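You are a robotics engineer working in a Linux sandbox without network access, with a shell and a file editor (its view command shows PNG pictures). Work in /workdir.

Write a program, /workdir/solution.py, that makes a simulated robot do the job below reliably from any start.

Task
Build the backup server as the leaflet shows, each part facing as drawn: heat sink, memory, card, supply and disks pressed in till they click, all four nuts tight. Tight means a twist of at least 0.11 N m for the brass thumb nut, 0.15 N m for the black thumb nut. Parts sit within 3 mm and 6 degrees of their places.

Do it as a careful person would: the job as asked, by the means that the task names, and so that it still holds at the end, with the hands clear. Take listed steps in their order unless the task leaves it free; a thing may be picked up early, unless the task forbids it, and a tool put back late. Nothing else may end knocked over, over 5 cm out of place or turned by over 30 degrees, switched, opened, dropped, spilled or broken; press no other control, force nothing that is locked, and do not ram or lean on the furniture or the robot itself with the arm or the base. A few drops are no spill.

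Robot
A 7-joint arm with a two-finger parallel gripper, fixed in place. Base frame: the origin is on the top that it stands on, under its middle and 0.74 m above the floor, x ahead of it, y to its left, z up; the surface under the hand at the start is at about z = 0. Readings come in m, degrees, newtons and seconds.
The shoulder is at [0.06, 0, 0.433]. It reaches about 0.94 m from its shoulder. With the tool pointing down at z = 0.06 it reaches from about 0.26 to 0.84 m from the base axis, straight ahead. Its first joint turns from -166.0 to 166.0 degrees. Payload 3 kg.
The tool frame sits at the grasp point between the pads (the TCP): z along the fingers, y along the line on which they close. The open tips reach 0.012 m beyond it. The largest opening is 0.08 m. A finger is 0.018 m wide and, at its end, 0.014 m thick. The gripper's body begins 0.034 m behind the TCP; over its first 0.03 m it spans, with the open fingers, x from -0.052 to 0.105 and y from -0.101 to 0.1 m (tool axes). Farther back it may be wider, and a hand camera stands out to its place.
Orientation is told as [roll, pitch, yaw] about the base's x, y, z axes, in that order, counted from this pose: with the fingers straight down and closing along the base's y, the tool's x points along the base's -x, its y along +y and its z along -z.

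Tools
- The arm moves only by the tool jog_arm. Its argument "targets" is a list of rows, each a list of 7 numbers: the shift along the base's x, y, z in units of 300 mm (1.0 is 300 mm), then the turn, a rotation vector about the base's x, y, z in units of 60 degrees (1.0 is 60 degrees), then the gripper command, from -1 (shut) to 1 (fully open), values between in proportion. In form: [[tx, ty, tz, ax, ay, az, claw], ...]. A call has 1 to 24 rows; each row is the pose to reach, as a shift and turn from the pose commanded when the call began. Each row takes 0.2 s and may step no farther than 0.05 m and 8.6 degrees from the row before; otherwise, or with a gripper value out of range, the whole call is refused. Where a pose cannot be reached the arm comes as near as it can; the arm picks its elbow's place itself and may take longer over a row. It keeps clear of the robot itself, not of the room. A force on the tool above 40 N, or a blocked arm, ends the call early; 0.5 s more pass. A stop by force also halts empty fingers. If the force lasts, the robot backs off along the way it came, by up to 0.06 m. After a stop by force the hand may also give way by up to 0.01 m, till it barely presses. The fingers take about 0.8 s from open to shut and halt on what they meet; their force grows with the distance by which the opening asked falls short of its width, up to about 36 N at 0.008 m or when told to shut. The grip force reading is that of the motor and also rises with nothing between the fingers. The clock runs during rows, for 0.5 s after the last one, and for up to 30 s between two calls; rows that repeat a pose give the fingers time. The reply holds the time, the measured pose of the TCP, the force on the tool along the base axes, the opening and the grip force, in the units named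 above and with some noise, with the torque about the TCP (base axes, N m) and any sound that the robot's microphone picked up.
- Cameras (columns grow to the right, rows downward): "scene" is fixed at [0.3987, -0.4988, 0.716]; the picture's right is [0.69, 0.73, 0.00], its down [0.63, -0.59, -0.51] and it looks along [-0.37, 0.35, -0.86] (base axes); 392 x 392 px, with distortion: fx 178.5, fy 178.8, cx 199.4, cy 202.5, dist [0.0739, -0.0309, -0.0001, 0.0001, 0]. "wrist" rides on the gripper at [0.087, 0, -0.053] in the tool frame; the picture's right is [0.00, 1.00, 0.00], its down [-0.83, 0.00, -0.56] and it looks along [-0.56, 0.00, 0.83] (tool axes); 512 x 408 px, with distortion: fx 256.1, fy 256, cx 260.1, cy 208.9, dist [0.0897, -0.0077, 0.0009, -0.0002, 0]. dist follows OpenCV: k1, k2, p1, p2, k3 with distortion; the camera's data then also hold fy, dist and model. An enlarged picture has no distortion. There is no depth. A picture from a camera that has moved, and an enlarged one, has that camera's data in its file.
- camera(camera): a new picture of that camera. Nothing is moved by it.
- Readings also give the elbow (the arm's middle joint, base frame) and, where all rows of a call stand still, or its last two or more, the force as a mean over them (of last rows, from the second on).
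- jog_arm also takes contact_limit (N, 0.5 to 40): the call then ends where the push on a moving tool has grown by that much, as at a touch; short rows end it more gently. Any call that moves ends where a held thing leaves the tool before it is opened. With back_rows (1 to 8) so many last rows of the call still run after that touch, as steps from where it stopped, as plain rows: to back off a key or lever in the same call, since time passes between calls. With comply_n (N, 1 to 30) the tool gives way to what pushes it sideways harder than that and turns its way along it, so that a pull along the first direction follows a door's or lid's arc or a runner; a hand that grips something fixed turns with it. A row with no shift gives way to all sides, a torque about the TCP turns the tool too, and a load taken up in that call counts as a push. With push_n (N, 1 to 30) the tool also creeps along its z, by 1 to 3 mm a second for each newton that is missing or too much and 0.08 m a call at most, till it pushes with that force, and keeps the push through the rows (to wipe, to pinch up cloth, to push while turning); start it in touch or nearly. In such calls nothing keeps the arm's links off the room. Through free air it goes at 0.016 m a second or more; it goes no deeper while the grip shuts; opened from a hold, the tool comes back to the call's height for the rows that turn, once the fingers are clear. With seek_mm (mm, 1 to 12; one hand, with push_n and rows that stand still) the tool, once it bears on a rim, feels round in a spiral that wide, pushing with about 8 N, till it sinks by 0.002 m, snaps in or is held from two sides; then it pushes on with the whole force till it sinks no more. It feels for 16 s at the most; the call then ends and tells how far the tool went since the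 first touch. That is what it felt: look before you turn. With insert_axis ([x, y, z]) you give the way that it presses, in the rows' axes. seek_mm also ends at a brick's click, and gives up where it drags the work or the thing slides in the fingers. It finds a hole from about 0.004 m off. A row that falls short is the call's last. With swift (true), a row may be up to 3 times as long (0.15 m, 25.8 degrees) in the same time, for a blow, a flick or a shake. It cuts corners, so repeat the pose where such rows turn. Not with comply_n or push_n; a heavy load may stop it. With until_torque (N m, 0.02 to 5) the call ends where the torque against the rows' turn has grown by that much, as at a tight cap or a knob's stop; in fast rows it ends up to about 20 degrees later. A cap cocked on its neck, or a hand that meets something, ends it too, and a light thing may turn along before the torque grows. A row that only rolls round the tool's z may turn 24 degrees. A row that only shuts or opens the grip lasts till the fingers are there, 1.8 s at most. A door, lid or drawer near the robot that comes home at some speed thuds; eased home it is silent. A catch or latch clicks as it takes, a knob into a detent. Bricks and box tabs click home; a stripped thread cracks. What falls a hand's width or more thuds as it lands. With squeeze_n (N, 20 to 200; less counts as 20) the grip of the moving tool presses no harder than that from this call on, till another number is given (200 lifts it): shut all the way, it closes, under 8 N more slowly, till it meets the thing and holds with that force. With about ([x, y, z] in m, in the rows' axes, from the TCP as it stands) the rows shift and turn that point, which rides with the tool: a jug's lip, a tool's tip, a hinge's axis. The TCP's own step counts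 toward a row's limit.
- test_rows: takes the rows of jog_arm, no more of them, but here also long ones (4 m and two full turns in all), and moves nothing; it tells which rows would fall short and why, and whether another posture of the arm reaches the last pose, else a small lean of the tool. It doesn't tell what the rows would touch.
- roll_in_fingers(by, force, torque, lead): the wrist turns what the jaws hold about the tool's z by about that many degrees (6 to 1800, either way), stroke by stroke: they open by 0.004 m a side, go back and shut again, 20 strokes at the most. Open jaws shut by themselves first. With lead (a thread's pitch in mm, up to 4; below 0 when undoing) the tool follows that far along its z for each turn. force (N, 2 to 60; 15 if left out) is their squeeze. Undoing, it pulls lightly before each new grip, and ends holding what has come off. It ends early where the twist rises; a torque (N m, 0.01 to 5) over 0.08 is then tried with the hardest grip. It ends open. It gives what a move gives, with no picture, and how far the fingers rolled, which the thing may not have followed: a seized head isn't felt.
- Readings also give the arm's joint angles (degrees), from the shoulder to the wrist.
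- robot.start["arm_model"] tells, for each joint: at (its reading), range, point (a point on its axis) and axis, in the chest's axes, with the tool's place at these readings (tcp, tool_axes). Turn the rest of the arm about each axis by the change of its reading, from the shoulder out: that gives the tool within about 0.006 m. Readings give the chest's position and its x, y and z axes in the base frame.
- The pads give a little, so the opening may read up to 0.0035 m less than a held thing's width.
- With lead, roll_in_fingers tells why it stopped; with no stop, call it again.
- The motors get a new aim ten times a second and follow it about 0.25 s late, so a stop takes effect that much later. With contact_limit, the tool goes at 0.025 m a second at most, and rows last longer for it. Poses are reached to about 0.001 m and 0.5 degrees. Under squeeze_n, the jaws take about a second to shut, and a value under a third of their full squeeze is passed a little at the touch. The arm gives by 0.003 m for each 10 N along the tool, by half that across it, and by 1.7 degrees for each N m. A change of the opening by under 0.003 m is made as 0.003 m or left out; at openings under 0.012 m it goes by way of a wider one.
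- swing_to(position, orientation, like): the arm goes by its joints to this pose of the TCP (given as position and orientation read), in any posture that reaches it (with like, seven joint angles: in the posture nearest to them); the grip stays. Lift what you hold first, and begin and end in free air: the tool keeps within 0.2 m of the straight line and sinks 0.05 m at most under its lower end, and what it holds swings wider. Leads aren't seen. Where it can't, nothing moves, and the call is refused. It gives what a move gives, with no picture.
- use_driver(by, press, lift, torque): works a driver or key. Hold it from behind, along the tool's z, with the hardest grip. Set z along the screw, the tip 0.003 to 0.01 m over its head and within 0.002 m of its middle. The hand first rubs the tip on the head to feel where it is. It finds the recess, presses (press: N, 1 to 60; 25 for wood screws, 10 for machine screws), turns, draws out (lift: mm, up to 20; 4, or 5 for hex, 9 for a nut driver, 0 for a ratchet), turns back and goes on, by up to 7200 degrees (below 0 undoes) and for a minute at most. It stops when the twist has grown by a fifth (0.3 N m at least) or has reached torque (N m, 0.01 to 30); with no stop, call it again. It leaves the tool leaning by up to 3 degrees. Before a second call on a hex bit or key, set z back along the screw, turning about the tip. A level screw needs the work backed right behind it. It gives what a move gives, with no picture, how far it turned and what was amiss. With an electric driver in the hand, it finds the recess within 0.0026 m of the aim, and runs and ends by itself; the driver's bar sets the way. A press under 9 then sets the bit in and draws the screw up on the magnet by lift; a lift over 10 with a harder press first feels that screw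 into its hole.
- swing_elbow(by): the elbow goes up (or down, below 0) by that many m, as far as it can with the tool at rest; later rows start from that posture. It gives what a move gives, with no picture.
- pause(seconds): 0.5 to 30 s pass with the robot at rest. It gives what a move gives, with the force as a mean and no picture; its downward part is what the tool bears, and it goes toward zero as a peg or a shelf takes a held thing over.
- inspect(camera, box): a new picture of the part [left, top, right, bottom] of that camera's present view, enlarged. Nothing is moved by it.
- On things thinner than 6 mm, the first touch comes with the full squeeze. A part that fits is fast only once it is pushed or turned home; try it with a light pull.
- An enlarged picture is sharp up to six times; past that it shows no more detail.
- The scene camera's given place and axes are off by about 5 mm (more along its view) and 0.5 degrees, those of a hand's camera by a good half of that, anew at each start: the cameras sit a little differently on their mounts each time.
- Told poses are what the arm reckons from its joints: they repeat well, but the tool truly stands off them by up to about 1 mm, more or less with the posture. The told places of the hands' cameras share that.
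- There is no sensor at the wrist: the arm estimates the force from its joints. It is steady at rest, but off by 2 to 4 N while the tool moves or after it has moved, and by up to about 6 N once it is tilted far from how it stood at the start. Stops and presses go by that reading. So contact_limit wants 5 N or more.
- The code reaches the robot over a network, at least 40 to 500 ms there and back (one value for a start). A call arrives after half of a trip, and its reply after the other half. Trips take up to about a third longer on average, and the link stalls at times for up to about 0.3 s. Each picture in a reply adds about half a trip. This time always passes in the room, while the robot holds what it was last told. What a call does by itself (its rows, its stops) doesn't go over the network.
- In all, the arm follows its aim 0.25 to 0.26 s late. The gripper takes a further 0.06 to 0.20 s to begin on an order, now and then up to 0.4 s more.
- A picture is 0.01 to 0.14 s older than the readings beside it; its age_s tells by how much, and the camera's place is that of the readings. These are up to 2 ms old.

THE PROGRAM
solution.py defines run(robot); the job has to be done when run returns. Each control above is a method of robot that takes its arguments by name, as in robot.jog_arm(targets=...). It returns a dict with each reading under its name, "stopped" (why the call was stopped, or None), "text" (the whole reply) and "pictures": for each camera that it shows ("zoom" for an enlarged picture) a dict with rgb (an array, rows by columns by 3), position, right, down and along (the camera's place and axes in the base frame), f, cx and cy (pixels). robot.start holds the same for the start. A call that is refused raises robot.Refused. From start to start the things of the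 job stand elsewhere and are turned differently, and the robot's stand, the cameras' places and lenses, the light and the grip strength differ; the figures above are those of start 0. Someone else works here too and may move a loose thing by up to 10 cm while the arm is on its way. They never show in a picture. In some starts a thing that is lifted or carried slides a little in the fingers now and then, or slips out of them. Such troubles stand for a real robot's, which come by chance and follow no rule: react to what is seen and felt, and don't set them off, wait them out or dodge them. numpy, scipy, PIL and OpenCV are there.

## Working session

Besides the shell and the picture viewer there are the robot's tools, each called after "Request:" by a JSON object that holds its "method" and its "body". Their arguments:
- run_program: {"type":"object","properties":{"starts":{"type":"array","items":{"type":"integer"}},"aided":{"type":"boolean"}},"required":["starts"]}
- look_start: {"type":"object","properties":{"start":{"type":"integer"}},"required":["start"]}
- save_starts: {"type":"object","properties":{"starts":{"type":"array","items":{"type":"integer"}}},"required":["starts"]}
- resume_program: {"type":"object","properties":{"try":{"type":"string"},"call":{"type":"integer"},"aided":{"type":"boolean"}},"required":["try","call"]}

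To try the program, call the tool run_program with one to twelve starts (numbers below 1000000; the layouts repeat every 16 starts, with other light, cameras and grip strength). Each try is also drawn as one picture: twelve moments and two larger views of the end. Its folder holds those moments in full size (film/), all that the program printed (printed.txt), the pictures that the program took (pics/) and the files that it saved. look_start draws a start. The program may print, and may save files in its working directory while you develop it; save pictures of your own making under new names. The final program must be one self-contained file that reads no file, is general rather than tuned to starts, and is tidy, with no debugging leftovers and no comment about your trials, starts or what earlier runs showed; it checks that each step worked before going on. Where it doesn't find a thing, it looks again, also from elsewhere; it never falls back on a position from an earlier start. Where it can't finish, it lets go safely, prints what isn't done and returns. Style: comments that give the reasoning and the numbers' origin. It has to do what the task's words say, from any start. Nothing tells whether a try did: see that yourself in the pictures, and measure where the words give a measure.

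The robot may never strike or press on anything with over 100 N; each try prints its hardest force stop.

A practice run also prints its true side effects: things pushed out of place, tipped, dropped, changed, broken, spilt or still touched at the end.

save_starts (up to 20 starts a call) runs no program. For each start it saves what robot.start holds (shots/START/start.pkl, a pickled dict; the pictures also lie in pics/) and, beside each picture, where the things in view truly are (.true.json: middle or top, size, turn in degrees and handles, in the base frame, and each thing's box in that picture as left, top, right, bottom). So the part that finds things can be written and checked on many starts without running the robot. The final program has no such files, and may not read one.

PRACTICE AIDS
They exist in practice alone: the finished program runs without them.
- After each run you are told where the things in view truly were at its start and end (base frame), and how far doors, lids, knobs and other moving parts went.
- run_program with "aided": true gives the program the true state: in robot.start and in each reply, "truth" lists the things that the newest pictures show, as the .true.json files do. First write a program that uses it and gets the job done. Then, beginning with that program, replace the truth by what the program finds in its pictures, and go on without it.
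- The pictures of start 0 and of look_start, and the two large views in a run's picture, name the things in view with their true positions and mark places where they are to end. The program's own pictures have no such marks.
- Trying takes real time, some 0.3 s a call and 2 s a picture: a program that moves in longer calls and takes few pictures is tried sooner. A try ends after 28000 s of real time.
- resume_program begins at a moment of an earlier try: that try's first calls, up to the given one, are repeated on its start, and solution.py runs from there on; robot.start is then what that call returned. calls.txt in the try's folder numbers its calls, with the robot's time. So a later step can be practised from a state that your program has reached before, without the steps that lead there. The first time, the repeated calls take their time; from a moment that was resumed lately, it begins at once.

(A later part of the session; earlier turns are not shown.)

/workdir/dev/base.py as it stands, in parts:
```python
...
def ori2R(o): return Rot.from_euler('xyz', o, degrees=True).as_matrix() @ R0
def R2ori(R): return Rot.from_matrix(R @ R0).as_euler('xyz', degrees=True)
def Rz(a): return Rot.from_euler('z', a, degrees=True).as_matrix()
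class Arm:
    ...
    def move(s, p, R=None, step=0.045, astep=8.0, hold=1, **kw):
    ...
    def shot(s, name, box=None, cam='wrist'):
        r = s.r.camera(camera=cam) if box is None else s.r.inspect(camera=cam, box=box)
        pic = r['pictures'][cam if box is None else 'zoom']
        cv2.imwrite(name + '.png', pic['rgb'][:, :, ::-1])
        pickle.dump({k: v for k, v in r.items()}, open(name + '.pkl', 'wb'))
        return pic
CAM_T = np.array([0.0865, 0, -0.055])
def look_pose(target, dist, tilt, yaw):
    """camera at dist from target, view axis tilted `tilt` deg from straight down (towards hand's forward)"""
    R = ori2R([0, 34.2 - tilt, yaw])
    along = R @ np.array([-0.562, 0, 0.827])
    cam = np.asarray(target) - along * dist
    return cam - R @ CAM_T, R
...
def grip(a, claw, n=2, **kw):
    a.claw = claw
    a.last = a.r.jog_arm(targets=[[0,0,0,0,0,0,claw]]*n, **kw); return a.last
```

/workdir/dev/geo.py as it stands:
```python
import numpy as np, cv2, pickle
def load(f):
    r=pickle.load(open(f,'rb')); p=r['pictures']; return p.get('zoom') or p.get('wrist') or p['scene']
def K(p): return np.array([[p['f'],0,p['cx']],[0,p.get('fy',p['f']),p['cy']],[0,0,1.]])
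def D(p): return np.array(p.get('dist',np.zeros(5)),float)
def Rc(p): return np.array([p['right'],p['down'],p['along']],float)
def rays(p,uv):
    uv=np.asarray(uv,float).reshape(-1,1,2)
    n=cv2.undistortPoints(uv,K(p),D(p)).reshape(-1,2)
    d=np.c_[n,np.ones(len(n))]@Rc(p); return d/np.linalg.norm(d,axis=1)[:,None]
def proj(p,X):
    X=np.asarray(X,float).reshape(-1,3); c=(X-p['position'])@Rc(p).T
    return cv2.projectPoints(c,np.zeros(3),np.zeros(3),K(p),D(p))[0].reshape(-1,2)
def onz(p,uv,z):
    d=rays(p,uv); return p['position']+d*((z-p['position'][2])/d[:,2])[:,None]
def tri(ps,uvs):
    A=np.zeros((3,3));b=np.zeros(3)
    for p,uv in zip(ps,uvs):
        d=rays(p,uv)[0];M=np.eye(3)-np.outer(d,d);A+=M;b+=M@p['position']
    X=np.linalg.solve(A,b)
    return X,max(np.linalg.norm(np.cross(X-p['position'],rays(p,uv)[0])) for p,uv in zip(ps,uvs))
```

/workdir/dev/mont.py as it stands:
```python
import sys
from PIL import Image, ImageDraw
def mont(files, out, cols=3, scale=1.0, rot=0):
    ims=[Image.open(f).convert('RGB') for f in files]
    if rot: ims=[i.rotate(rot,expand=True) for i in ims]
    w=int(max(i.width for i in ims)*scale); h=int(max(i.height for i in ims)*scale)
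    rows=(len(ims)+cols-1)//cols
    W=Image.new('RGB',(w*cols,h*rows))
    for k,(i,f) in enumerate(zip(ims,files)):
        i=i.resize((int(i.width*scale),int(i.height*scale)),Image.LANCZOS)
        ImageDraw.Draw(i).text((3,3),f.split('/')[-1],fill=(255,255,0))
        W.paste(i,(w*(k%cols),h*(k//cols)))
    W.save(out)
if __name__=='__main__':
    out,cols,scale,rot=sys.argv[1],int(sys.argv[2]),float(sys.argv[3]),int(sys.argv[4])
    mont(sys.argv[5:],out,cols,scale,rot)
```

Request:
{"method": "run_program", "body": {"starts": [9], "aided": true}}

```text
start 9: the program ran to its end; ended at 26 s after 16 calls; force stops 5, the hardest at 88 N; side effects: none; picture: runs/007_start9/film.png
truly, at the start (base frame, m): server chassis middle [0.263, -0.053, 0.065], turned -89.0 degrees; mainboard middle [0.315, 0.335, 0.02], turned -90.0 degrees; cooling fan middle [0.236, -0.391, 0.033], turned -137.0 degrees; cooling fan middle [0.225, -0.31, 0.033], turned -90.0 degrees; clamp bar middle [0.275, -0.468, 0.013], turned -90.0 degrees; brass thumb nut middle [0.052, 0.321, 0.009], turned -16.0 degrees; memory module middle [0.36, 0.195, 0.023], turned -90.0 degrees; memory module middle [0.31, 0.195, 0.023], turned -90.0 degrees; network card middle [0.245, 0.195, 0.031], turned -90.0 degrees; power supply middle [0.137, -0.298, 0.028], turned -90.0 degrees; hard disk middle [0.341, -0.275, 0.068], turned -90.0 degrees; hard disk middle [0.295, -0.275, 0.068], turned -90.0 degrees; hard disk middle [0.387, -0.275, 0.068], turned -90.0 degrees; hard disk middle [0.387, -0.38, 0.068], turned -90.0 degrees; hard disk middle [0.341, -0.38, 0.068], turned -90.0 degrees; hard disk middle [0.295, -0.38, 0.068], turned -90.0 degrees
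truly, at the end (base frame, m): server chassis middle [0.282, -0.05, 0.065], turned -89.0 degrees; mainboard middle [0.315, 0.335, 0.02], turned -90.0 degrees; cooling fan middle [0.236, -0.391, 0.033], turned -137.0 degrees; cooling fan middle [0.225, -0.31, 0.033], turned -90.0 degrees; clamp bar middle [0.275, -0.468, 0.013], turned -90.0 degrees; brass thumb nut middle [0.052, 0.321, 0.009], turned -16.0 degrees; memory module middle [0.36, 0.195, 0.023], turned -90.0 degrees; memory module middle [0.31, 0.195, 0.023], turned -90.0 degrees; network card middle [0.245, 0.195, 0.031], turned -90.0 degrees; power supply middle [0.137, -0.298, 0.028], turned -90.0 degrees; hard disk middle [0.341, -0.275, 0.068], turned -90.0 degrees; hard disk middle [0.295, -0.275, 0.068], turned -90.0 degrees; hard disk middle [0.387, -0.275, 0.068], turned -90.0 degrees; hard disk middle [0.387, -0.38, 0.068], turned -90.0 degrees; hard disk middle [0.341, -0.38, 0.068], turned -90.0 degrees; hard disk middle [0.295, -0.38, 0.068], turned -90.0 degrees
5, 40.1, 12.4, 146.3, -126.1, 10.1, 91.1] | joints allow a turn about the tool's z of: [80.0, -350.0] | stops so far: 2, the hardest at 88 N | stopped in row 3: the force on the tool passed its limit at 88 N (the readings are from after the stop); the commanded pose is now the measured one
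time_s: 17.5 | position: [0.3308, -0.0627, 0.0287] | orientation: [-0.3, -0.1, 1.2] | ft_force: [2.2, 0.8, -1.6] | wrist_torque: [0.18, -0.35, 0.35] | width: 0.022 | grasp_force: 38.0 | joint angles: [-43.1, 40.1, 12.2, 145.9, -125.1, 9.8, 90.6] | joints allow a turn about the tool's z of: [80.0, -350.0] | stops so far: 3, the hardest at 88 N | stopped in row 3: the force on the tool passed its limit at 40 N (the readings are from after the stop); the commanded pose is now the measured one
time_s: 19.0 | position: [0.3352, -0.0625, 0.0288] | orientation: [-0.2, -0.1, 1.0] | ft_force: [7.6, -0.3, -0.1] | wrist_torque: [0.39, 0.45, 0.02] | width: 0.022 | grasp_force: 38.2 | joint angles: [-42.5, 40.2, 12.0, 145.5, -123.9, 9.4, 89.9] | joints allow a turn about the tool's z of: [80.0, -350.0] | stops so far: 4, the hardest at 88 N | stopped in row 3: the force on the tool passed its limit at 46 N (the readings are from after the stop); the commanded pose is now the measured one
time_s: 20.5 | position: [0.341, -0.0625, 0.0285] | orientation: [-0.2, -0.3, 0.9] | ft_force: [4.8, 1.0, 0.2] | wrist_torque: [-0.12, -0.28, -0.04] | width: 0.022 | grasp_force: 37.4 | joint angles: [-42.1, 40.3, 11.9, 145.0, -122.8, 9.2, 89.3] | joints allow a turn about the tool's z of: [80.0, -350.0] | stops so far: 5, the hardest at 88 N | stopped in row 3: the force on the tool passed its limit at 54 N (the readings are from after the stop); the commanded pose is now the measured one
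time_s: 22.0 | position: [0.3395, -0.0625, 0.0285] | orientation: [-0.2, -0.3, 0.9] | ft_force: [1.0, 0.2, 0.0] | mean force: [2.23, 0.2, 0.2] | wrist_torque: [0.0, -0.12, -0.12] | width: 0.0403 | grasp_force: 0.0 | joint angles: [-42.4, 40.3, 12.1, 145.1, -123.3, 9.4, 89.7] | joints allow a turn about the tool's z of: [80.0, -350.0] | stops so far: 5, the hardest at 88 N
time_s: 24.9 | position: [0.3396, -0.0626, 0.2265] | orientation: [-0.5, -0.7, 1.0] | ft_force: [0.3, -1.4, -2.9] | wrist_torque: [0.26, -0.13, -0.03] | width: 0.0403 | grasp_force: 0.0 | joint angles: [55.8, 21.7, -79.9, 149.7, -137.8, -32.6, 118.7] | joints allow a turn about the tool's z of: [0.0, -350.0] | stops so far: 5, the hardest at 88 N
```

```bash
cd /workdir; d=$(ls -d runs/*|tail -1); cat $d/printed.txt | cut -c1-430; python3 dev/mont.py pics/m.png 2 1 0 $d/before.png $d/above.png $d/at.png $d/after.png
```

```text
time_s: 4.2 | position: [0.3797, -0.0304, 0.2496] | orientation: [-0.1, 0.0, 0.0] | ft_force: [1.1, -1.1, 1.1] | wrist_torque: [0.29, -0.05, -0.12] | width: 0.0802 | grasp_force: 0.0 | joint angles: [-25.8, -19.0, 24.9, 169.7, 16.5, 28.6, -16.6] | joints allow a turn about the tool's z of: [170.0, -250.0]
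time_s: 7.6 | position: [0.3285, -0.0629, 0.1195] | orientation: [-0.1, -0.1, 1.0] | ft_force: [3.2, -1.8, 1.3] | wrist_torque: [0.37, 0.35, 0.07] | width: 0.0399 | grasp_force: 0.1 | joint angles: [-25.5, 17.2, -5.7, 162.9, -84.8, -1.6, 52.9] | joints allow a turn about the tool's z of: [200.0, -260.0]
time_s: 9.2 | position: [0.3184, -0.0631, 0.0596] | orientation: [0.0, 0.2, 0.9] | ft_force: [1.4, 0.1, 1.1] | wrist_torque: [0.27, 0.12, 0.05] | width: 0.0399 | grasp_force: 0.2 | joint angles: [-41.0, 33.1, 9.4, 150.8, -122.8, 6.2, 88.9] | joints allow a turn about the tool's z of: [80.0, -350.0]
time_s: 12.2 | position: [0.3189, -0.0628, 0.0289] | orientation: [0.0, 0.2, 0.9] | ft_force: [0.4, -0.7, 1.0] | wrist_torque: [0.01, -0.14, 0.12] | width: 0.0399 | grasp_force: 0.0 | joint angles: [-44.5, 40.1, 12.5, 147.1, -127.6, 10.3, 92.3] | joints allow a turn about the tool's z of: [80.0, -350.0] | stops so far: 1, the hardest at 57 N | stopped in row 1: the force on the tool passed its limit at 57 N (the readings are f
time_s: 14.6 | position: [0.3191, -0.0645, 0.0289] | orientation: [-0.2, 0.1, 1.3] | ft_force: [1.0, -5.3, 0.8] | mean force: [0.88, -3.91, 1.15] | wrist_torque: [0.29, -0.21, 0.19] | width: 0.022 | grasp_force: 37.7 | joint angles: [-44.5, 40.0, 12.3, 147.0, -127.7, 10.3, 91.9] | joints allow a turn about the tool's z of: [80.0, -350.0] | stops so far: 1, the hardest at 57 N
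time_s: 16.1 | position: [0.327, -0.0624, 0.0288] | orientation: [-0.2, -0.1, 1.4] | ft_force: [7.2, 3.8, -1.2] | wrist_torque: [0.82, -0.01, -0.13] | width: 0.022 | grasp_force: 37.4 | joint angles: [-43.5, 40.1, 12.4, 146.3, -126.1, 10.1, 91.1] | joints allow a turn about the tool's z of: [80.0, -350.0] | stops so far: 2, the hardest at 88 N | stopped in row 3: the force on the tool passed its limit at 88 N (the readings are
time_s: 17.5 | position: [0.3308, -0.0627, 0.0287] | orientation: [-0.3, -0.1, 1.2] | ft_force: [2.2, 0.8, -1.6] | wrist_torque: [0.18, -0.35, 0.35] | width: 0.022 | grasp_force: 38.0 | joint angles: [-43.1, 40.1, 12.2, 145.9, -125.1, 9.8, 90.6] | joints allow a turn about the tool's z of: [80.0, -350.0] | stops so far: 3, the hardest at 88 N | stopped in row 3: the force on the tool passed its limit at 40 N (the readings are 
time_s: 19.0 | position: [0.3352, -0.0625, 0.0288] | orientation: [-0.2, -0.1, 1.0] | ft_force: [7.6, -0.3, -0.1] | wrist_torque: [0.39, 0.45, 0.02] | width: 0.022 | grasp_force: 38.2 | joint angles: [-42.5, 40.2, 12.0, 145.5, -123.9, 9.4, 89.9] | joints allow a turn about the tool's z of: [80.0, -350.0] | stops so far: 4, the hardest at 88 N | stopped in row 3: the force on the tool passed its limit at 46 N (the readings are 
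time_s: 20.5 | position: [0.341, -0.0625, 0.0285] | orientation: [-0.2, -0.3, 0.9] | ft_force: [4.8, 1.0, 0.2] | wrist_torque: [-0.12, -0.28, -0.04] | width: 0.022 | grasp_force: 37.4 | joint angles: [-42.1, 40.3, 11.9, 145.0, -122.8, 9.2, 89.3] | joints allow a turn about the tool's z of: [80.0, -350.0] | stops so far: 5, the hardest at 88 N | stopped in row 3: the force on the tool passed its limit at 54 N (the readings are 
time_s: 22.0 | position: [0.3395, -0.0625, 0.0285] | orientation: [-0.2, -0.3, 0.9] | ft_force: [1.0, 0.2, 0.0] | mean force: [2.23, 0.2, 0.2] | wrist_torque: [0.0, -0.12, -0.12] | width: 0.0403 | grasp_force: 0.0 | joint angles: [-42.4, 40.3, 12.1, 145.1, -123.3, 9.4, 89.7] | joints allow a turn about the tool's z of: [80.0, -350.0] | stops so far: 5, the hardest at 88 N
time_s: 24.9 | position: [0.3396, -0.0626, 0.2265] | orientation: [-0.5, -0.7, 1.0] | ft_force: [0.3, -1.4, -2.9] | wrist_torque: [0.26, -0.13, -0.03] | width: 0.0403 | grasp_force: 0.0 | joint angles: [55.8, 21.7, -79.9, 149.7, -137.8, -32.6, 118.7] | joints allow a turn about the tool's z of: [0.0, -350.0] | stops so far: 5, the hardest at 88 N
```

View /workdir/pics/m.png

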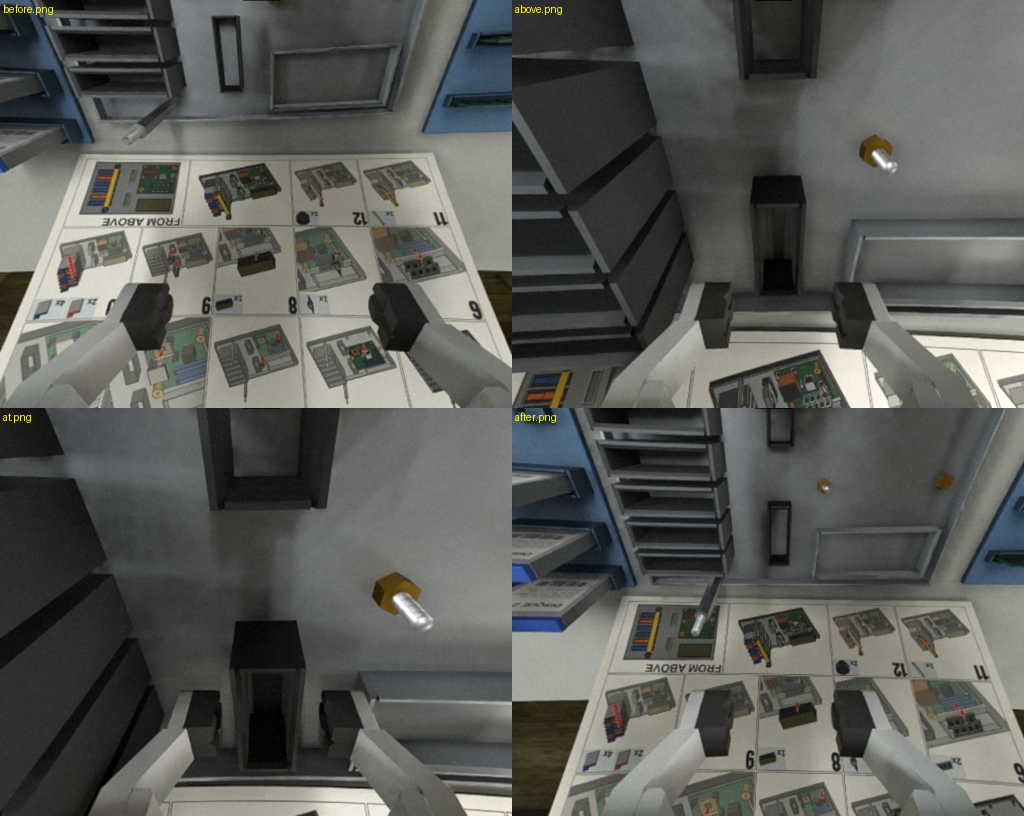

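```bash
cd /workdir
cat dev/base.py > solution.py; cat >> solution.py <<'EOF'
def run(robot):
    a = Arm(robot)
    sc=robot.start['pictures']['scene']; C=sc['position']
    P=np.array([0.30,-0.42,0.33])
    a.move([0.45,-0.25,0.33]); a.move(P)
    def snap(n):
        c=a.p+a.R@np.array([0.02,0,-0.09])-C
        u=sc['cx']+sc['f']*(c@sc['right'])/(c@sc['along']); v=sc['cy']+sc['f']*(c@sc['down'])/(c@sc['along'])
        w=sc['f']*0.16/(c@sc['along'])
        a.shot(n,[int(max(0,u-w)),int(max(0,v-w)),int(min(392,u+w)),int(min(392,v+w))],'scene')
    d=P-C; az=np.degrees(np.arctan2(d[1],d[0])); el=np.degrees(np.arctan2(-d[2],np.hypot(d[0],d[1])))
    T=Rot.from_rotvec(-el*np.array([-np.sin(np.radians(az)),np.cos(np.radians(az)),0])*-1,degrees=True).as_matrix()
    for k,y in enumerate([0,-45,-90,-135,-180]):
        r=a.move(P,T@ori2R([0,0,az+y])); print(r['orientation'],r['stopped'],r['joint angles']); snap(f'h{k}')
    grip(a,-1); snap('h5'); a.shot('shut')
EOF
```

```text
(no output)
```

Request:
{"method": "run_program", "body": {"starts": [3]}}

```text
start 3: the program ran to its end; ended at 20 s after 15 calls; force stops 0; side effects: none; picture: runs/008_start3/film.png
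truly, at the start (base frame, m): server chassis middle [0.298, -0.046, 0.065], turned -90.0 degrees; mainboard middle [0.353, 0.343, 0.02], turned -89.0 degrees; processor middle [0.197, 0.369, 0.019], turned -89.0 degrees; cooling fan middle [0.275, -0.255, 0.033], turned -90.0 degrees; cooling fan middle [0.275, -0.31, 0.033], turned -90.0 degrees; clamp bar middle [0.325, -0.468, 0.013], turned -90.0 degrees; brass thumb nut middle [0.195, 0.234, 0.019], turned -89.0 degrees; brass thumb nut middle [0.197, 0.184, 0.019], turned -89.0 degrees; heat sink middle [0.199, 0.299, 0.024], turned -89.0 degrees; memory module middle [0.401, 0.204, 0.023], turned -89.0 degrees; memory module middle [0.351, 0.203, 0.023], turned -89.0 degrees; network card middle [0.286, 0.201, 0.031], turned -89.0 degrees; power supply middle [0.187, -0.298, 0.028], turned -90.0 degrees; hard disk middle [0.391, -0.275, 0.068], turned -90.0 degrees; hard disk middle [0.345, -0.275, 0.068], turned -90.0 degrees; hard disk middle [0.437, -0.275, 0.068], turned -90.0 degrees
truly, at the end (base frame, m): server chassis middle [0.298, -0.046, 0.065], turned -90.0 degrees; mainboard middle [0.353, 0.343, 0.02], turned -89.0 degrees; processor middle [0.197, 0.369, 0.019], turned -89.0 degrees; cooling fan middle [0.275, -0.255, 0.033], turned -90.0 degrees; cooling fan middle [0.275, -0.31, 0.033], turned -90.0 degrees; clamp bar middle [0.325, -0.468, 0.013], turned -90.0 degrees; brass thumb nut middle [0.195, 0.234, 0.019], turned -89.0 degrees; brass thumb nut middle [0.197, 0.184, 0.019], turned -89.0 degrees; heat sink middle [0.199, 0.299, 0.024], turned -89.0 degrees; memory module middle [0.401, 0.204, 0.023], turned -89.0 degrees; memory module middle [0.351, 0.203, 0.023], turned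 -89.0 degrees; network card middle [0.286, 0.201, 0.031], turned -89.0 degrees; power supply middle [0.187, -0.298, 0.028], turned -90.0 degrees; hard disk middle [0.391, -0.275, 0.068], turned -90.0 degrees; hard disk middle [0.345, -0.275, 0.068], turned -90.0 degrees; hard disk middle [0.437, -0.275, 0.068], turned -90.0 degrees
[-0.2, 36.4, 46.4] None [-18.8, -2.5, -32.0, 139.9, -52.1, 50.3, -59.9]
[-27.7, 24.9, -4.4] None [-19.7, -2.4, -31.2, 139.9, -52.2, 50.2, -15.1]
[-36.3, -0.1, -43.5] None [-20.5, -2.4, -30.4, 139.9, -51.8, 50.2, 29.8]
[-27.5, -24.8, -82.3] None [-21.3, -2.3, -29.6, 139.8, -51.7, 50.3, 74.7]
[0.2, -36.5, -133.3] None [-135.0, -24.3, 83.2, 143.2, -20.8, 35.9, 98.5]
```

```bash
cd /workdir; d=$(ls -d runs/*|tail -1); python3 dev/mont.py pics/m.png 3 1.2 0 $d/h?.png
```

```text
(no output)
```

View /workdir/pics/m.png

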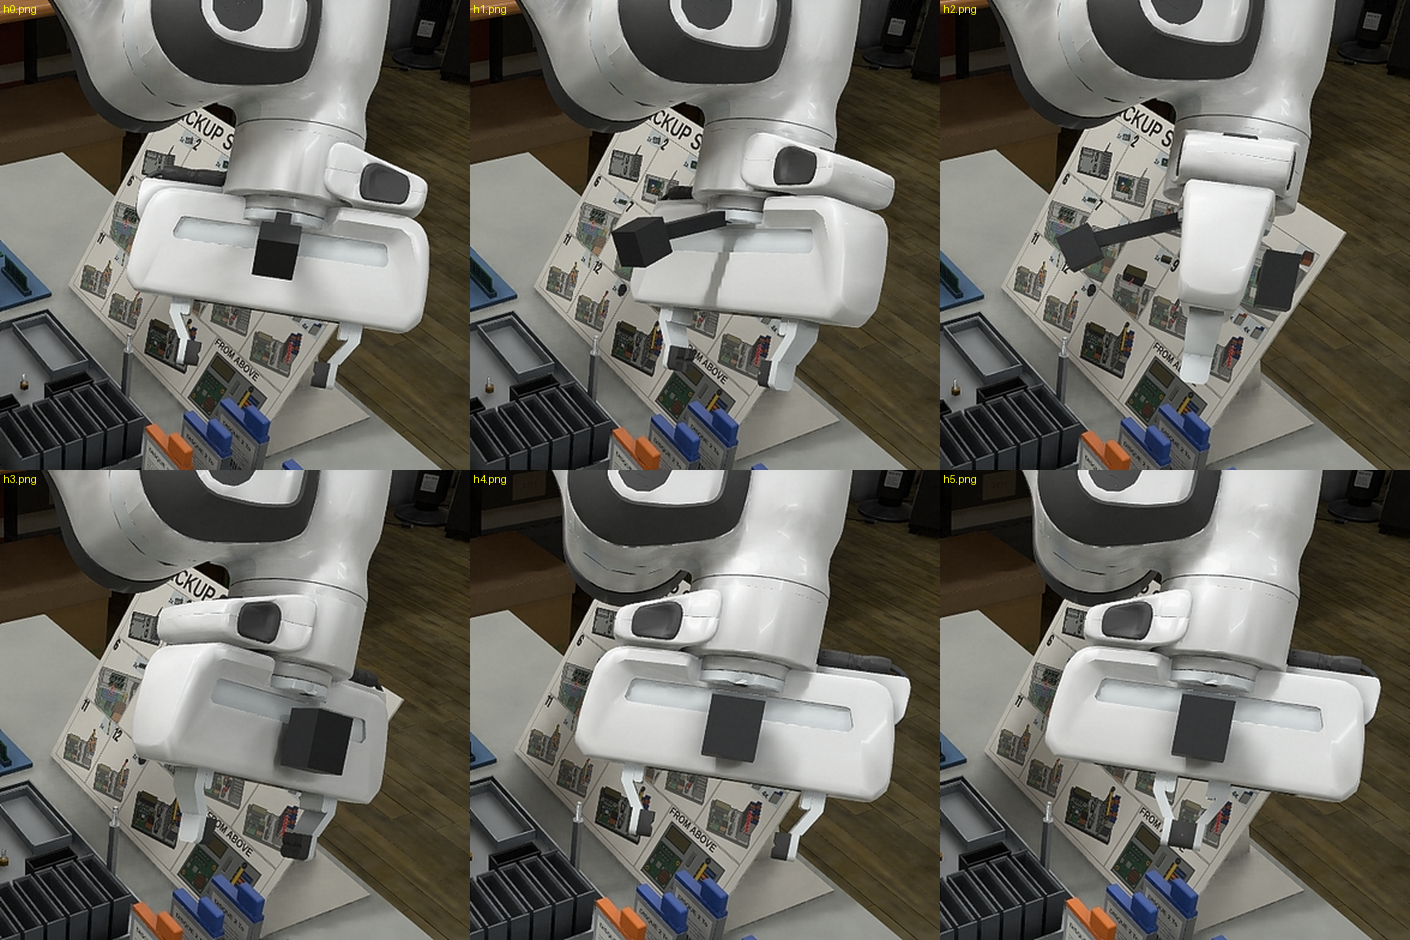

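```bash
cd /workdir
cat > dev/kin.py <<'EOF'
import numpy as np, pickle
from scipy.spatial.transform import Rotation as Rot
st=pickle.load(open('/workdir/shots/0/start.pkl','rb'))
M=st['arm_model']; AT=np.array(M['at']); PT=np.array(M['point'])+st['chest position']; AX=np.array(M['axis']); AX/=np.linalg.norm(AX,axis=1)[:,None]
LIM=np.array(M['range']); T0=np.array(M['tcp'])+st['chest position']; RT=np.array(M['tool_axes']).T
R0=np.diag([-1.,1,-1])
def fk(q):
    R=np.eye(3);t=np.zeros(3);P=[];A=[]
    for i in range(7):
        P.append(R@PT[i]+t);A.append(R@AX[i])
        r=Rot.from_rotvec(AX[i]*np.radians(q[i]-AT[i])).as_matrix()
        t=t+R@(PT[i]-r@PT[i]);R=R@r
    return R@T0+t,R@RT,np.array(P),np.array(A)
if __name__=='__main__':
    p,R,P,A=fk(np.zeros(7)); np.set_printoptions(precision=4,suppress=True); print(p,R,P,A,sep='\n')
    for q in [[55.8, 21.7, -79.9, 149.7, -137.8, -32.6, 118.7],[-44.5, 40.1, 12.5, 147.1, -127.6, 10.3, 92.3],[-76.6, -98.8, 85.4, 173.8, 86.4, 99.4, -70.4]]:
        print(fk(q)[0])
    for s in range(16):
        m=pickle.load(open(f'/workdir/shots/{s}/start.pkl','rb'))['arm_model']; print(m['range']==M['range'],end=' ')
EOF
python3 dev/kin.py
```

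```text
[-0.0279  0.0001  1.34  ]
[[ 1.     -0.0001 -0.0001]
 [ 0.0001  1.     -0.    ]
 [ 0.0001  0.      1.    ]]
[[ 0.0601  0.0001  0.433 ]
 [ 0.0601  0.0001  0.433 ]
 [ 0.0601  0.0001  0.749 ]
 [ 0.1427  0.0001  0.749 ]
 [ 0.0602  0.0001  1.133 ]
 [ 0.0602  0.0001  1.133 ]
 [-0.0279  0.0001  1.24  ]]
[[ 0.      0.      1.    ]
 [-0.0001  1.      0.    ]
 [ 0.      0.      1.    ]
 [-0.0001  1.      0.    ]
 [-0.0001 -0.      1.    ]
 [-0.0001  1.      0.0001]
 [-0.0001 -0.      1.    ]]
[ 0.3395 -0.0624  0.2266]
[ 0.3185 -0.0623  0.0289]
[ 0.3018 -0.0868  0.2508]
True True True True True True True True True True True True True True True True 
```

```bash
cd /workdir; cat > dev/kin.py <<'EOF'
import numpy as np
from scipy.spatial.transform import Rotation as Rot
S=np.array([0.06,0,0.433]); UP=np.array([0.0825,0,0.316]); FORE=np.array([-0.0825,0,0.384]); TOOL=np.array([-0.088,0,0.207])
LIM=np.array([[-164.0, 164.0], [-99.0, 99.0], [-164.0, 164.0], [6.0, 174.0], [-164.0, 164.0], [-33.0, 179.0], [-209.0, 119.0]])
R0=np.diag([-1.,1,-1])
def rot(axis,a):
    a=np.radians(np.asarray(a,float)); c,s=np.cos(a),np.sin(a); R=np.zeros(a.shape+(3,3)); i,j=[(1,2),(2,0),(0,1)][axis]
    R[...,axis,axis]=1; R[...,i,i]=c; R[...,j,j]=c; R[...,j,i]=s; R[...,i,j]=-s; return R
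def fk(q):
    q=np.asarray(q,float)
    R3=rot(2,q[...,0])@rot(1,q[...,1])@rot(2,q[...,2]); E=S+R3@UP; R4=R3@rot(1,q[...,3]); W=E+R4@FORE
    R6=R4@rot(2,q[...,4])@rot(1,q[...,5]); return W+R6@TOOL, R6@rot(2,q[...,6]), E, W
wrap=lambda a:(a+180)%360-180
def ik(p,R,step=2.0):
    q7=np.arange(LIM[6,0],LIM[6,1]+.1,step); R6=R@rot(2,-q7); W=p-R6@TOOL; d=np.linalg.norm(W-S,axis=1)
    a,b=np.linalg.norm(UP),np.linalg.norm(FORE); c=(d*d-a*a-b*b)/(2*a*b); ok=abs(c)<1
    q7,R6,W=q7[ok],R6[ok],W[ok]
    q4=np.degrees(np.arccos(c[ok])+np.arctan2(UP[0],UP[2])-np.arctan2(FORE[0],FORE[2]))
    v4=-(FORE+rot(1,-q4)@UP); v6=np.einsum('nji,nj->ni',R6,S-W)
    h=np.hypot(v6[:,0],v6[:,2]); out=[]
    with np.errstate(invalid='ignore'): ac=np.degrees(np.arccos(v4[:,2]/h))
    for sg in (1,-1):
        q6=wrap(-np.degrees(np.arctan2(v6[:,0],v6[:,2]))+sg*ac); u=np.einsum('nij,nj->ni',rot(1,q6),v6)
        q5=wrap(np.degrees(np.arctan2(v4[:,1],v4[:,0])-np.arctan2(u[:,1],u[:,0])))
        R3=R6@rot(1,-q6)@rot(2,-q5)@rot(1,-q4)
        for f in (1,-1):
            q2=f*np.degrees(np.arccos(np.clip(R3[:,2,2],-1,1))); q1=np.degrees(np.arctan2(f*R3[:,1,2],f*R3[:,0,2])); q3=np.degrees(np.arctan2(f*R3[:,2,1],-f*R3[:,2,0]))
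            out.append(np.stack([q1,q2,q3,q4,q5,q6,q7],1))
    Q=np.concatenate(out); return Q[np.all((Q>=LIM[:,0])&(Q<=LIM[:,1]),1)]
def margin(Q): return np.minimum(Q-LIM[:,0],LIM[:,1]-Q)
EOF
cd dev; python3 -c "
from kin import *
np.set_printoptions(precision=0,suppress=True,linewidth=200)
for z in [0.03,0.06,0.09,0.12,0.15,0.18,0.21,0.25,0.3]:
  print('z',z)
  for r in [0.135,0.16,0.2,0.24,0.28]:
    p=np.array([0.06+r,0,z]);best=[]
    Q=np.concatenate([ik(p,rot(2,y)@R0) for y in (0,180)])
    if not len(Q): print('   ',r,'none');continue
    P,R,E,W=fk(Q); assert abs(P-p).max()<1e-6
    ph=np.degrees(np.arctan2(W[:,1]-p[1],-(W[:,0]-p[0])))
    m=margin(Q)[:,:6].min(1); k=(ph>=0)
    i=np.argmax(m*k); g=k&(m>3)
    print('   ',r,'phi',(ph[g].min().round(),ph[g].max().round()) if g.any() else None,'best',ph[i].round(),'margin',m[i].round(),Q[i,:6],(E[i]*1000))
" | sed 's/np.float64//g'
```

```text
z 0.03
    0.135 phi ((61.0), (139.0)) best 119.0 margin 11.0 [ 49.  43. -18. 163. 152.  27.] [256. 189. 613.]
    0.16 phi ((49.0), (145.0)) best 121.0 margin 14.0 [ 43.  41. -17. 160. 149.  22.] [271. 166. 619.]
    0.2 phi ((35.0), (149.0)) best 121.0 margin 20.0 [ 36.  40. -15. 154. 144.  16.] [286. 137. 624.]
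    0.24 phi ((45.0), (153.0)) best 119.0 margin 25.0 [ 28.  39. -11. 149. 138.  10.] [299. 111. 626.]
    0.28 phi ((1.0), (155.0)) best 117.0 margin 31.0 [ 19.  40.  -5. 143. 132.   4.] [313.  80. 624.]
z 0.06
    0.135 phi ((89.0), (143.0)) best 131.0 margin 9.0 [ 38.  33. -14. 165. 155.  19.] [262. 130. 655.]
    0.16 phi ((75.0), (147.0)) best 129.0 margin 12.0 [ 35.  33. -14. 162. 151.  16.] [266. 120. 656.]
    0.2 phi ((51.0), (151.0)) best 127.0 margin 17.0 [ 28.  32. -11. 157. 146.  10.] [276.  99. 657.]
    0.24 phi ((19.0), (153.0)) best 125.0 margin 23.0 [ 20.  33.  -5. 151. 140.   4.] [288.  74. 655.]
    0.28 phi ((1.0), (155.0)) best 123.0 margin 29.0 [ 10.  34.   2. 145. 135.  -2.] [301.  46. 649.]
z 0.09
    0.135 phi ((111.0), (145.0)) best 139.0 margin 6.0 [ 29.  24. -11. 167. 158.  12.] [245.  85. 688.]
    0.16 phi ((93.0), (147.0)) best 137.0 margin 10.0 [ 26.  24.  -9. 164. 154.   9.] [249.  77. 688.]
    0.2 phi ((69.0), (151.0)) best 133.0 margin 16.0 [ 19.  25.  -5. 158. 148.   4.] [258.  62. 685.]
    0.24 phi ((43.0), (153.0)) best 129.0 margin 21.0 [ 11.  26.   2. 153. 142.  -1.] [270.  44. 680.]
    0.28 phi ((1.0), (155.0)) best 121.0 margin 26.0 [  2.  28.  10. 147. 132.  -7.] [281.  22. 672.]
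z 0.12
    0.135 phi ((131.0), (147.0)) best 145.0 margin 4.0 [ 21.  15.  -7. 170. 159.   5.] [215.  49. 716.]
    0.16 phi ((107.0), (149.0)) best 141.0 margin 8.0 [ 18.  16.  -4. 166. 155.   2.] [221.  45. 714.]
    0.2 phi ((81.0), (153.0)) best 137.0 margin 14.0 [  9.  18.   4. 160. 149.  -2.] [233.  32. 708.]
    0.24 phi ((57.0), (155.0)) best 133.0 margin 20.0 [ -0.  21.  12. 154. 143.  -7.] [247.  16. 700.]
    0.28 phi ((27.0), (157.0)) best 135.0 margin 21.0 [ -9.  24.  18. 147. 142. -12.] [264.  -5. 688.]
z 0.15
    0.135 phi None best 149.0 margin 3.0 [  5.   7.   7. 171. 161.  -2.] [176.  20. 737.]
    0.16 phi ((119.0), (151.0)) best 145.0 margin 6.0 [ -1.   8.  12. 168. 157.  -5.] [186.  16. 734.]
    0.2 phi ((89.0), (153.0)) best 141.0 margin 13.0 [ -9.  12.  20. 161. 151.  -8.] [204.   6. 726.]
    0.24 phi ((85.0), (155.0)) best 135.0 margin 19.0 [-17.  16.  28. 155. 144. -13.] [222. -10. 717.]
    0.28 phi ((39.0), (157.0)) best 141.0 margin 16.0 [-19.  20.  27. 147. 147. -17.] [241. -22. 704.]
z 0.18
    0.135 phi None best 151.0 margin 1.0 [-113.    4.  123.  173.  161.  -10.] [133.  -4. 751.]
    0.16 phi ((129.0), (151.0)) best 147.0 margin 5.0 [-74.   5.  84. 169. 157. -12.] [148.  -9. 747.]
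    0.2 phi ((95.0), (153.0)) best 143.0 margin 12.0 [-47.   8.  57. 162. 152. -15.] [172. -18. 739.]
    0.24 phi ((101.0), (155.0)) best 141.0 margin 15.0 [-39.  13.  48. 156. 148. -18.] [195. -30. 729.]
    0.28 phi ((45.0), (157.0)) best 147.0 margin 11.0 [-30.  17.  38. 148. 152. -22.] [217. -33. 717.]
z 0.21
    0.135 phi None best 153.0 margin 1.0 [-143.   12.  152.  173.  162.  -18.] [ 89. -26. 757.]
    0.16 phi ((133.0), (151.0)) best 149.0 margin 5.0 [-125.   10.  135.  169.  158.  -19.] [109. -31. 754.]
    0.2 phi ((111.0), (153.0)) best 143.0 margin 11.0 [-92.  10. 102. 163. 152. -22.] [140. -42. 747.]
    0.24 phi ((121.0), (155.0)) best 147.0 margin 9.0 [-65.  11.  73. 155. 153. -24.] [167. -42. 739.]
    0.28 phi ((47.0), (157.0)) best 153.0 margin 7.0 [-43.  13.  50. 147. 157. -26.] [193. -38. 729.]
z 0.25
    0.135 phi None best 153.0 margin 1.0 [-147.   23.  157.  173.  162.  -29.] [ 34. -54. 754.]
    0.16 phi ((145.0), (151.0)) best 151.0 margin 4.0 [-139.   19.  149.  169.  160.  -29.] [ 61. -56. 755.]
    0.2 phi ((149.0), (153.0)) best 153.0 margin 4.0 [-125.   14.  134.  162.  160.  -29.] [ 97. -51. 753.]
    0.24 phi None best 157.0 margin 3.0 [-103.   10.  109.  154.  161.  -30.] [130. -44. 749.]
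    0.28 phi ((47.0), (51.0)) best 51.0 margin 4.0 [119.  87. -97. 170.  83.  88.] [-21. 315. 459.]
z 0.3
    0.135 none
    0.16 none
    0.2 none
    0.24 none
    0.28 phi ((39.0), (51.0)) best 51.0 margin 6.0 [ 118.   89. -108.  168.   72.   93.] [-17. 316. 463.]
```

```bash
cd /workdir
cat dev/base.py dev/kin.py > solution.py; cat >> solution.py <<'EOF'
def swing(a,p,R,flip=None):
    Q=ik(np.array(p),R); q0=np.array(a.last['joint angles'])
    if not len(Q): print('noik',p); return False
    m=np.minimum(margin(Q).min(1),15)
    c=-m*10+0.3*abs(Q-q0).max(1)+2*np.maximum(abs(Q[:,1])-40,0)+0.2*abs(Q[:,2])
    q=Q[np.argmin(c)]
    t0=a.last['time_s']
    try: r=a.r.swing_to(position=[float(x) for x in p],orientation=[float(x) for x in R2ori(R)],like=[float(x) for x in q])
    except a.r.Refused as e: print('refused',e); return False
    a.last=r; a.p=np.array(p); a.R=R
    zmin=fk(q0+np.linspace(0,1,20)[:,None]*(q-q0))[0][:,2].min()
    print('%.1fs'%(r['time_s']-t0),q.round(),(np.array(r['joint angles'])-q).round(1),((np.array(r['position'])-p)*1000).round(1),'zmin %.3f'%zmin,r['stopped'])
    return True
def run(robot):
    np.set_printoptions(suppress=True,linewidth=200)
    a = Arm(robot)
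    ch=[t for t in robot.start['truth'] if 'chassis' in t['name']][0]
    c=np.array(ch['centre']); c[2]=0; Rc=Rz(ch['yaw'])
    def zoom(n,X,w):
        cam=a.p+a.R@CAM_T; v=a.R.T@(np.array(X)-cam); z=v@[-.562,0,.827]; u=260+256*v[1]/z; vv=209+256*(v@[-.827,0,-.562])/z
        h=w/2/z*256
        a.shot(n,[int(max(u-h,0)),int(max(vv-.8*h,0)),int(min(u+h,512)),int(min(vv+.8*h,408))])
    k=0
    for tilt,yaw,dist in [(0,0,0.36),(30,180,0.33),(35,90,0.34),(35,-90,0.34),(10,-30,0.36)]:
        p,R=look_pose(c+[0,0,.02],dist,tilt,yaw)
        if not swing(a,p,R): continue
        if k==0: print(a.last['text'])
        a.shot(f'c{k}')
        for j,(l,w) in enumerate([((-.09,-.04,.01),.18),((-.08,.06,.01),.18),((.04,-.05,.05),.2),((.04,.05,.05),.2),((.075,-.095,.12),.11),((.075,.095,.12),.11)]):
            zoom(f'c{k}_{j}',c+Rc@np.array(l),w)
        k+=1
EOF
```

```text
(no output)
```

Request:
{"method": "run_program", "body": {"starts": [3], "aided": true}}

```text
start 3: the program ran to its end; ended at 12 s after 26 calls; force stops 0; side effects: none; picture: runs/009_start3/film.png
truly, at the start (base frame, m): server chassis middle [0.298, -0.046, 0.065], turned -90.0 degrees; mainboard middle [0.353, 0.343, 0.02], turned -89.0 degrees; processor middle [0.197, 0.369, 0.019], turned -89.0 degrees; cooling fan middle [0.275, -0.255, 0.033], turned -90.0 degrees; cooling fan middle [0.275, -0.31, 0.033], turned -90.0 degrees; clamp bar middle [0.325, -0.468, 0.013], turned -90.0 degrees; brass thumb nut middle [0.195, 0.234, 0.019], turned -89.0 degrees; brass thumb nut middle [0.197, 0.184, 0.019], turned -89.0 degrees; heat sink middle [0.199, 0.299, 0.024], turned -89.0 degrees; memory module middle [0.401, 0.204, 0.023], turned -89.0 degrees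; memory module middle [0.351, 0.203, 0.023], turned -89.0 degrees; network card middle [0.286, 0.201, 0.031], turned -89.0 degrees; power supply middle [0.187, -0.298, 0.028], turned -90.0 degrees; hard disk middle [0.391, -0.275, 0.068], turned -90.0 degrees; hard disk middle [0.345, -0.275, 0.068], turned -90.0 degrees; hard disk middle [0.437, -0.275, 0.068], turned -90.0 degrees
truly, at the end (base frame, m): server chassis middle [0.298, -0.046, 0.065], turned -90.0 degrees; mainboard middle [0.353, 0.343, 0.02], turned -89.0 degrees; processor middle [0.197, 0.369, 0.019], turned -89.0 degrees; cooling fan middle [0.275, -0.255, 0.033], turned -90.0 degrees; cooling fan middle [0.275, -0.31, 0.033], turned -90.0 degrees; clamp bar middle [0.325, -0.468, 0.013], turned -90.0 degrees; brass thumb nut middle [0.195, 0.234, 0.019], turned -89.0 degrees; brass thumb nut middle [0.197, 0.184, 0.019], turned -89.0 degrees; heat sink middle [0.199, 0.299, 0.024], turned -89.0 degrees; memory module middle [0.401, 0.204, 0.023], turned -89.0 degrees; memory module middle [0.351, 0.203, 0.023], turned -89.0 degrees; network card middle [0.286, 0.201, 0.031], turned -89.0 degrees; power supply middle [0.187, -0.298, 0.028], turned -90.0 degrees; hard disk middle [0.391, -0.275, 0.068], turned -90.0 degrees; hard disk middle [0.345, -0.275, 0.068], turned -90.0 degrees; hard disk middle [0.437, -0.275, 0.068], turned -90.0 degrees
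1.6s [-10. -10.   4. 153.  -4.  72.  -5.] [ 0.2 -0.1 -0.2  0.   0.1 -0.1  0. ] [0.1 0.2 0.2] zmin 0.278 None
time_s: 1.6
position: [0.3387, -0.0458, 0.286]
orientation: [0.1, 34.0, -0.1]
ft_force: [3.5, 2.1, -0.2]
wrist_torque: [-0.3, 0.29, 0.06]
width: 0.08
grasp_force: 0.0
joint angles: [-10.2, -10.6, 3.3, 152.6, -3.4, 71.8, -5.0]
elbow: [0.0831, 0.001, 0.7589]
chest position: [-0.0001, -0.0, 0.4329]
chest axes: [[1.0, 0.0, 0.0], [0.0, 1.0, 0.0], [0.0, 0.0, 1.0]]
refused it found no way there; nothing moved
3.9s [ 14. -39. -64. 173. -55.  43. -87.] [-0.4  0.4  0.3  0.1  0.4 -0.5 -0.4] [-0.1 -0.3 -0.2] zmin 0.245 None
refused it found no way there; nothing moved
5.1s [-58. -39.  48. 165.  32.  73. -11.] [-0.1 -0.2  0.1  0.1  0.2 -0.  -0.3] [-0.3 -0.4 -0.2] zmin 0.244 None
```

```bash
cd /workdir; d=$(ls -d runs/*|tail -1); python3 dev/mont.py pics/m.png 3 1 0 $d/c?.png
```

```text
(no output)
```

View /workdir/pics/m.png

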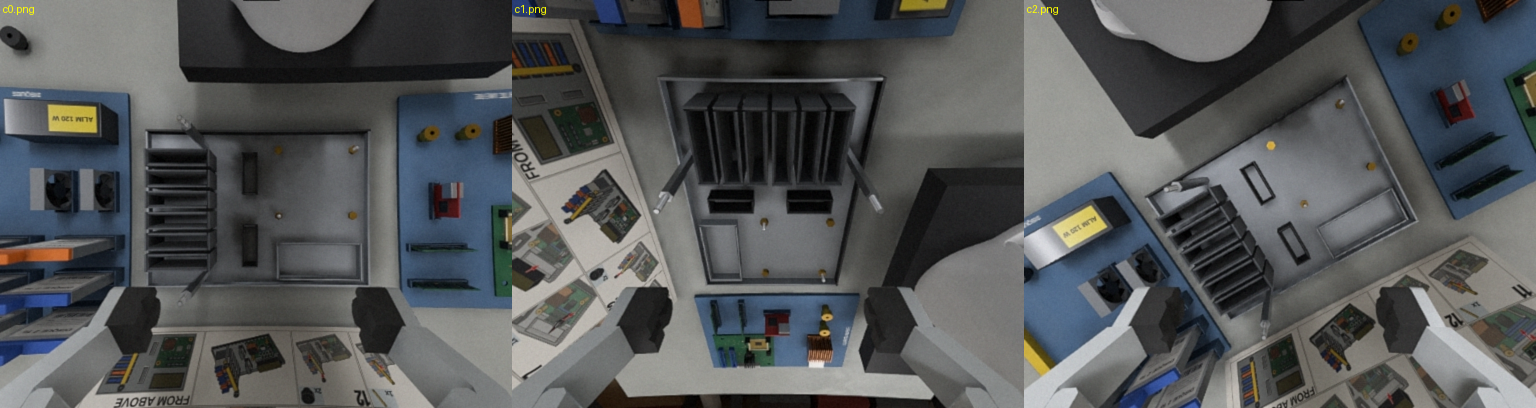

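```bash
cd /workdir/dev; python3 -c "
from geo import *
d='../runs/009_start3/'
a,b,c=[load(d+f'c{i}.pkl') for i in range(3)]
np.set_printoptions(precision=4,suppress=True)
print(tri([a,c],[(180,68),(111,131)]),tri([a,c],[(186,81),(127,137)]),tri([a,b],[(180,68),(420,168)]))
print(onz(a,[(186,81),(500,80)],0), onz(a,[(300,52),(248,10),(365,10)],0.1))
print(onz(a,[(200,327),(450,325)],0.0))
"; cd ..; python3 dev/mont.py pics/m.png 3 1.25 0 runs/009_start3/c1_[0-4].png runs/009_start3/c2_3.png
```

```text
(array([ 0.1321, -0.1396,  0.0719]), np.float64(0.0007698950328582594)) (array([ 0.1382, -0.1372,  0.0526]), np.float64(0.0006830118192314738)) (array([ 0.146 , -0.1338,  0.0826]), np.float64(0.006763982053783051))
[[ 0.112  -0.1525  0.    ]
 [ 0.1195  0.2851  0.    ]] [[ 0.1307 -0.0032  0.1   ]
 [ 0.089  -0.0582  0.1   ]
 [ 0.0911  0.0632  0.1   ]]
[[ 0.4682 -0.1328  0.    ]
 [ 0.4602  0.2207  0.    ]]
```

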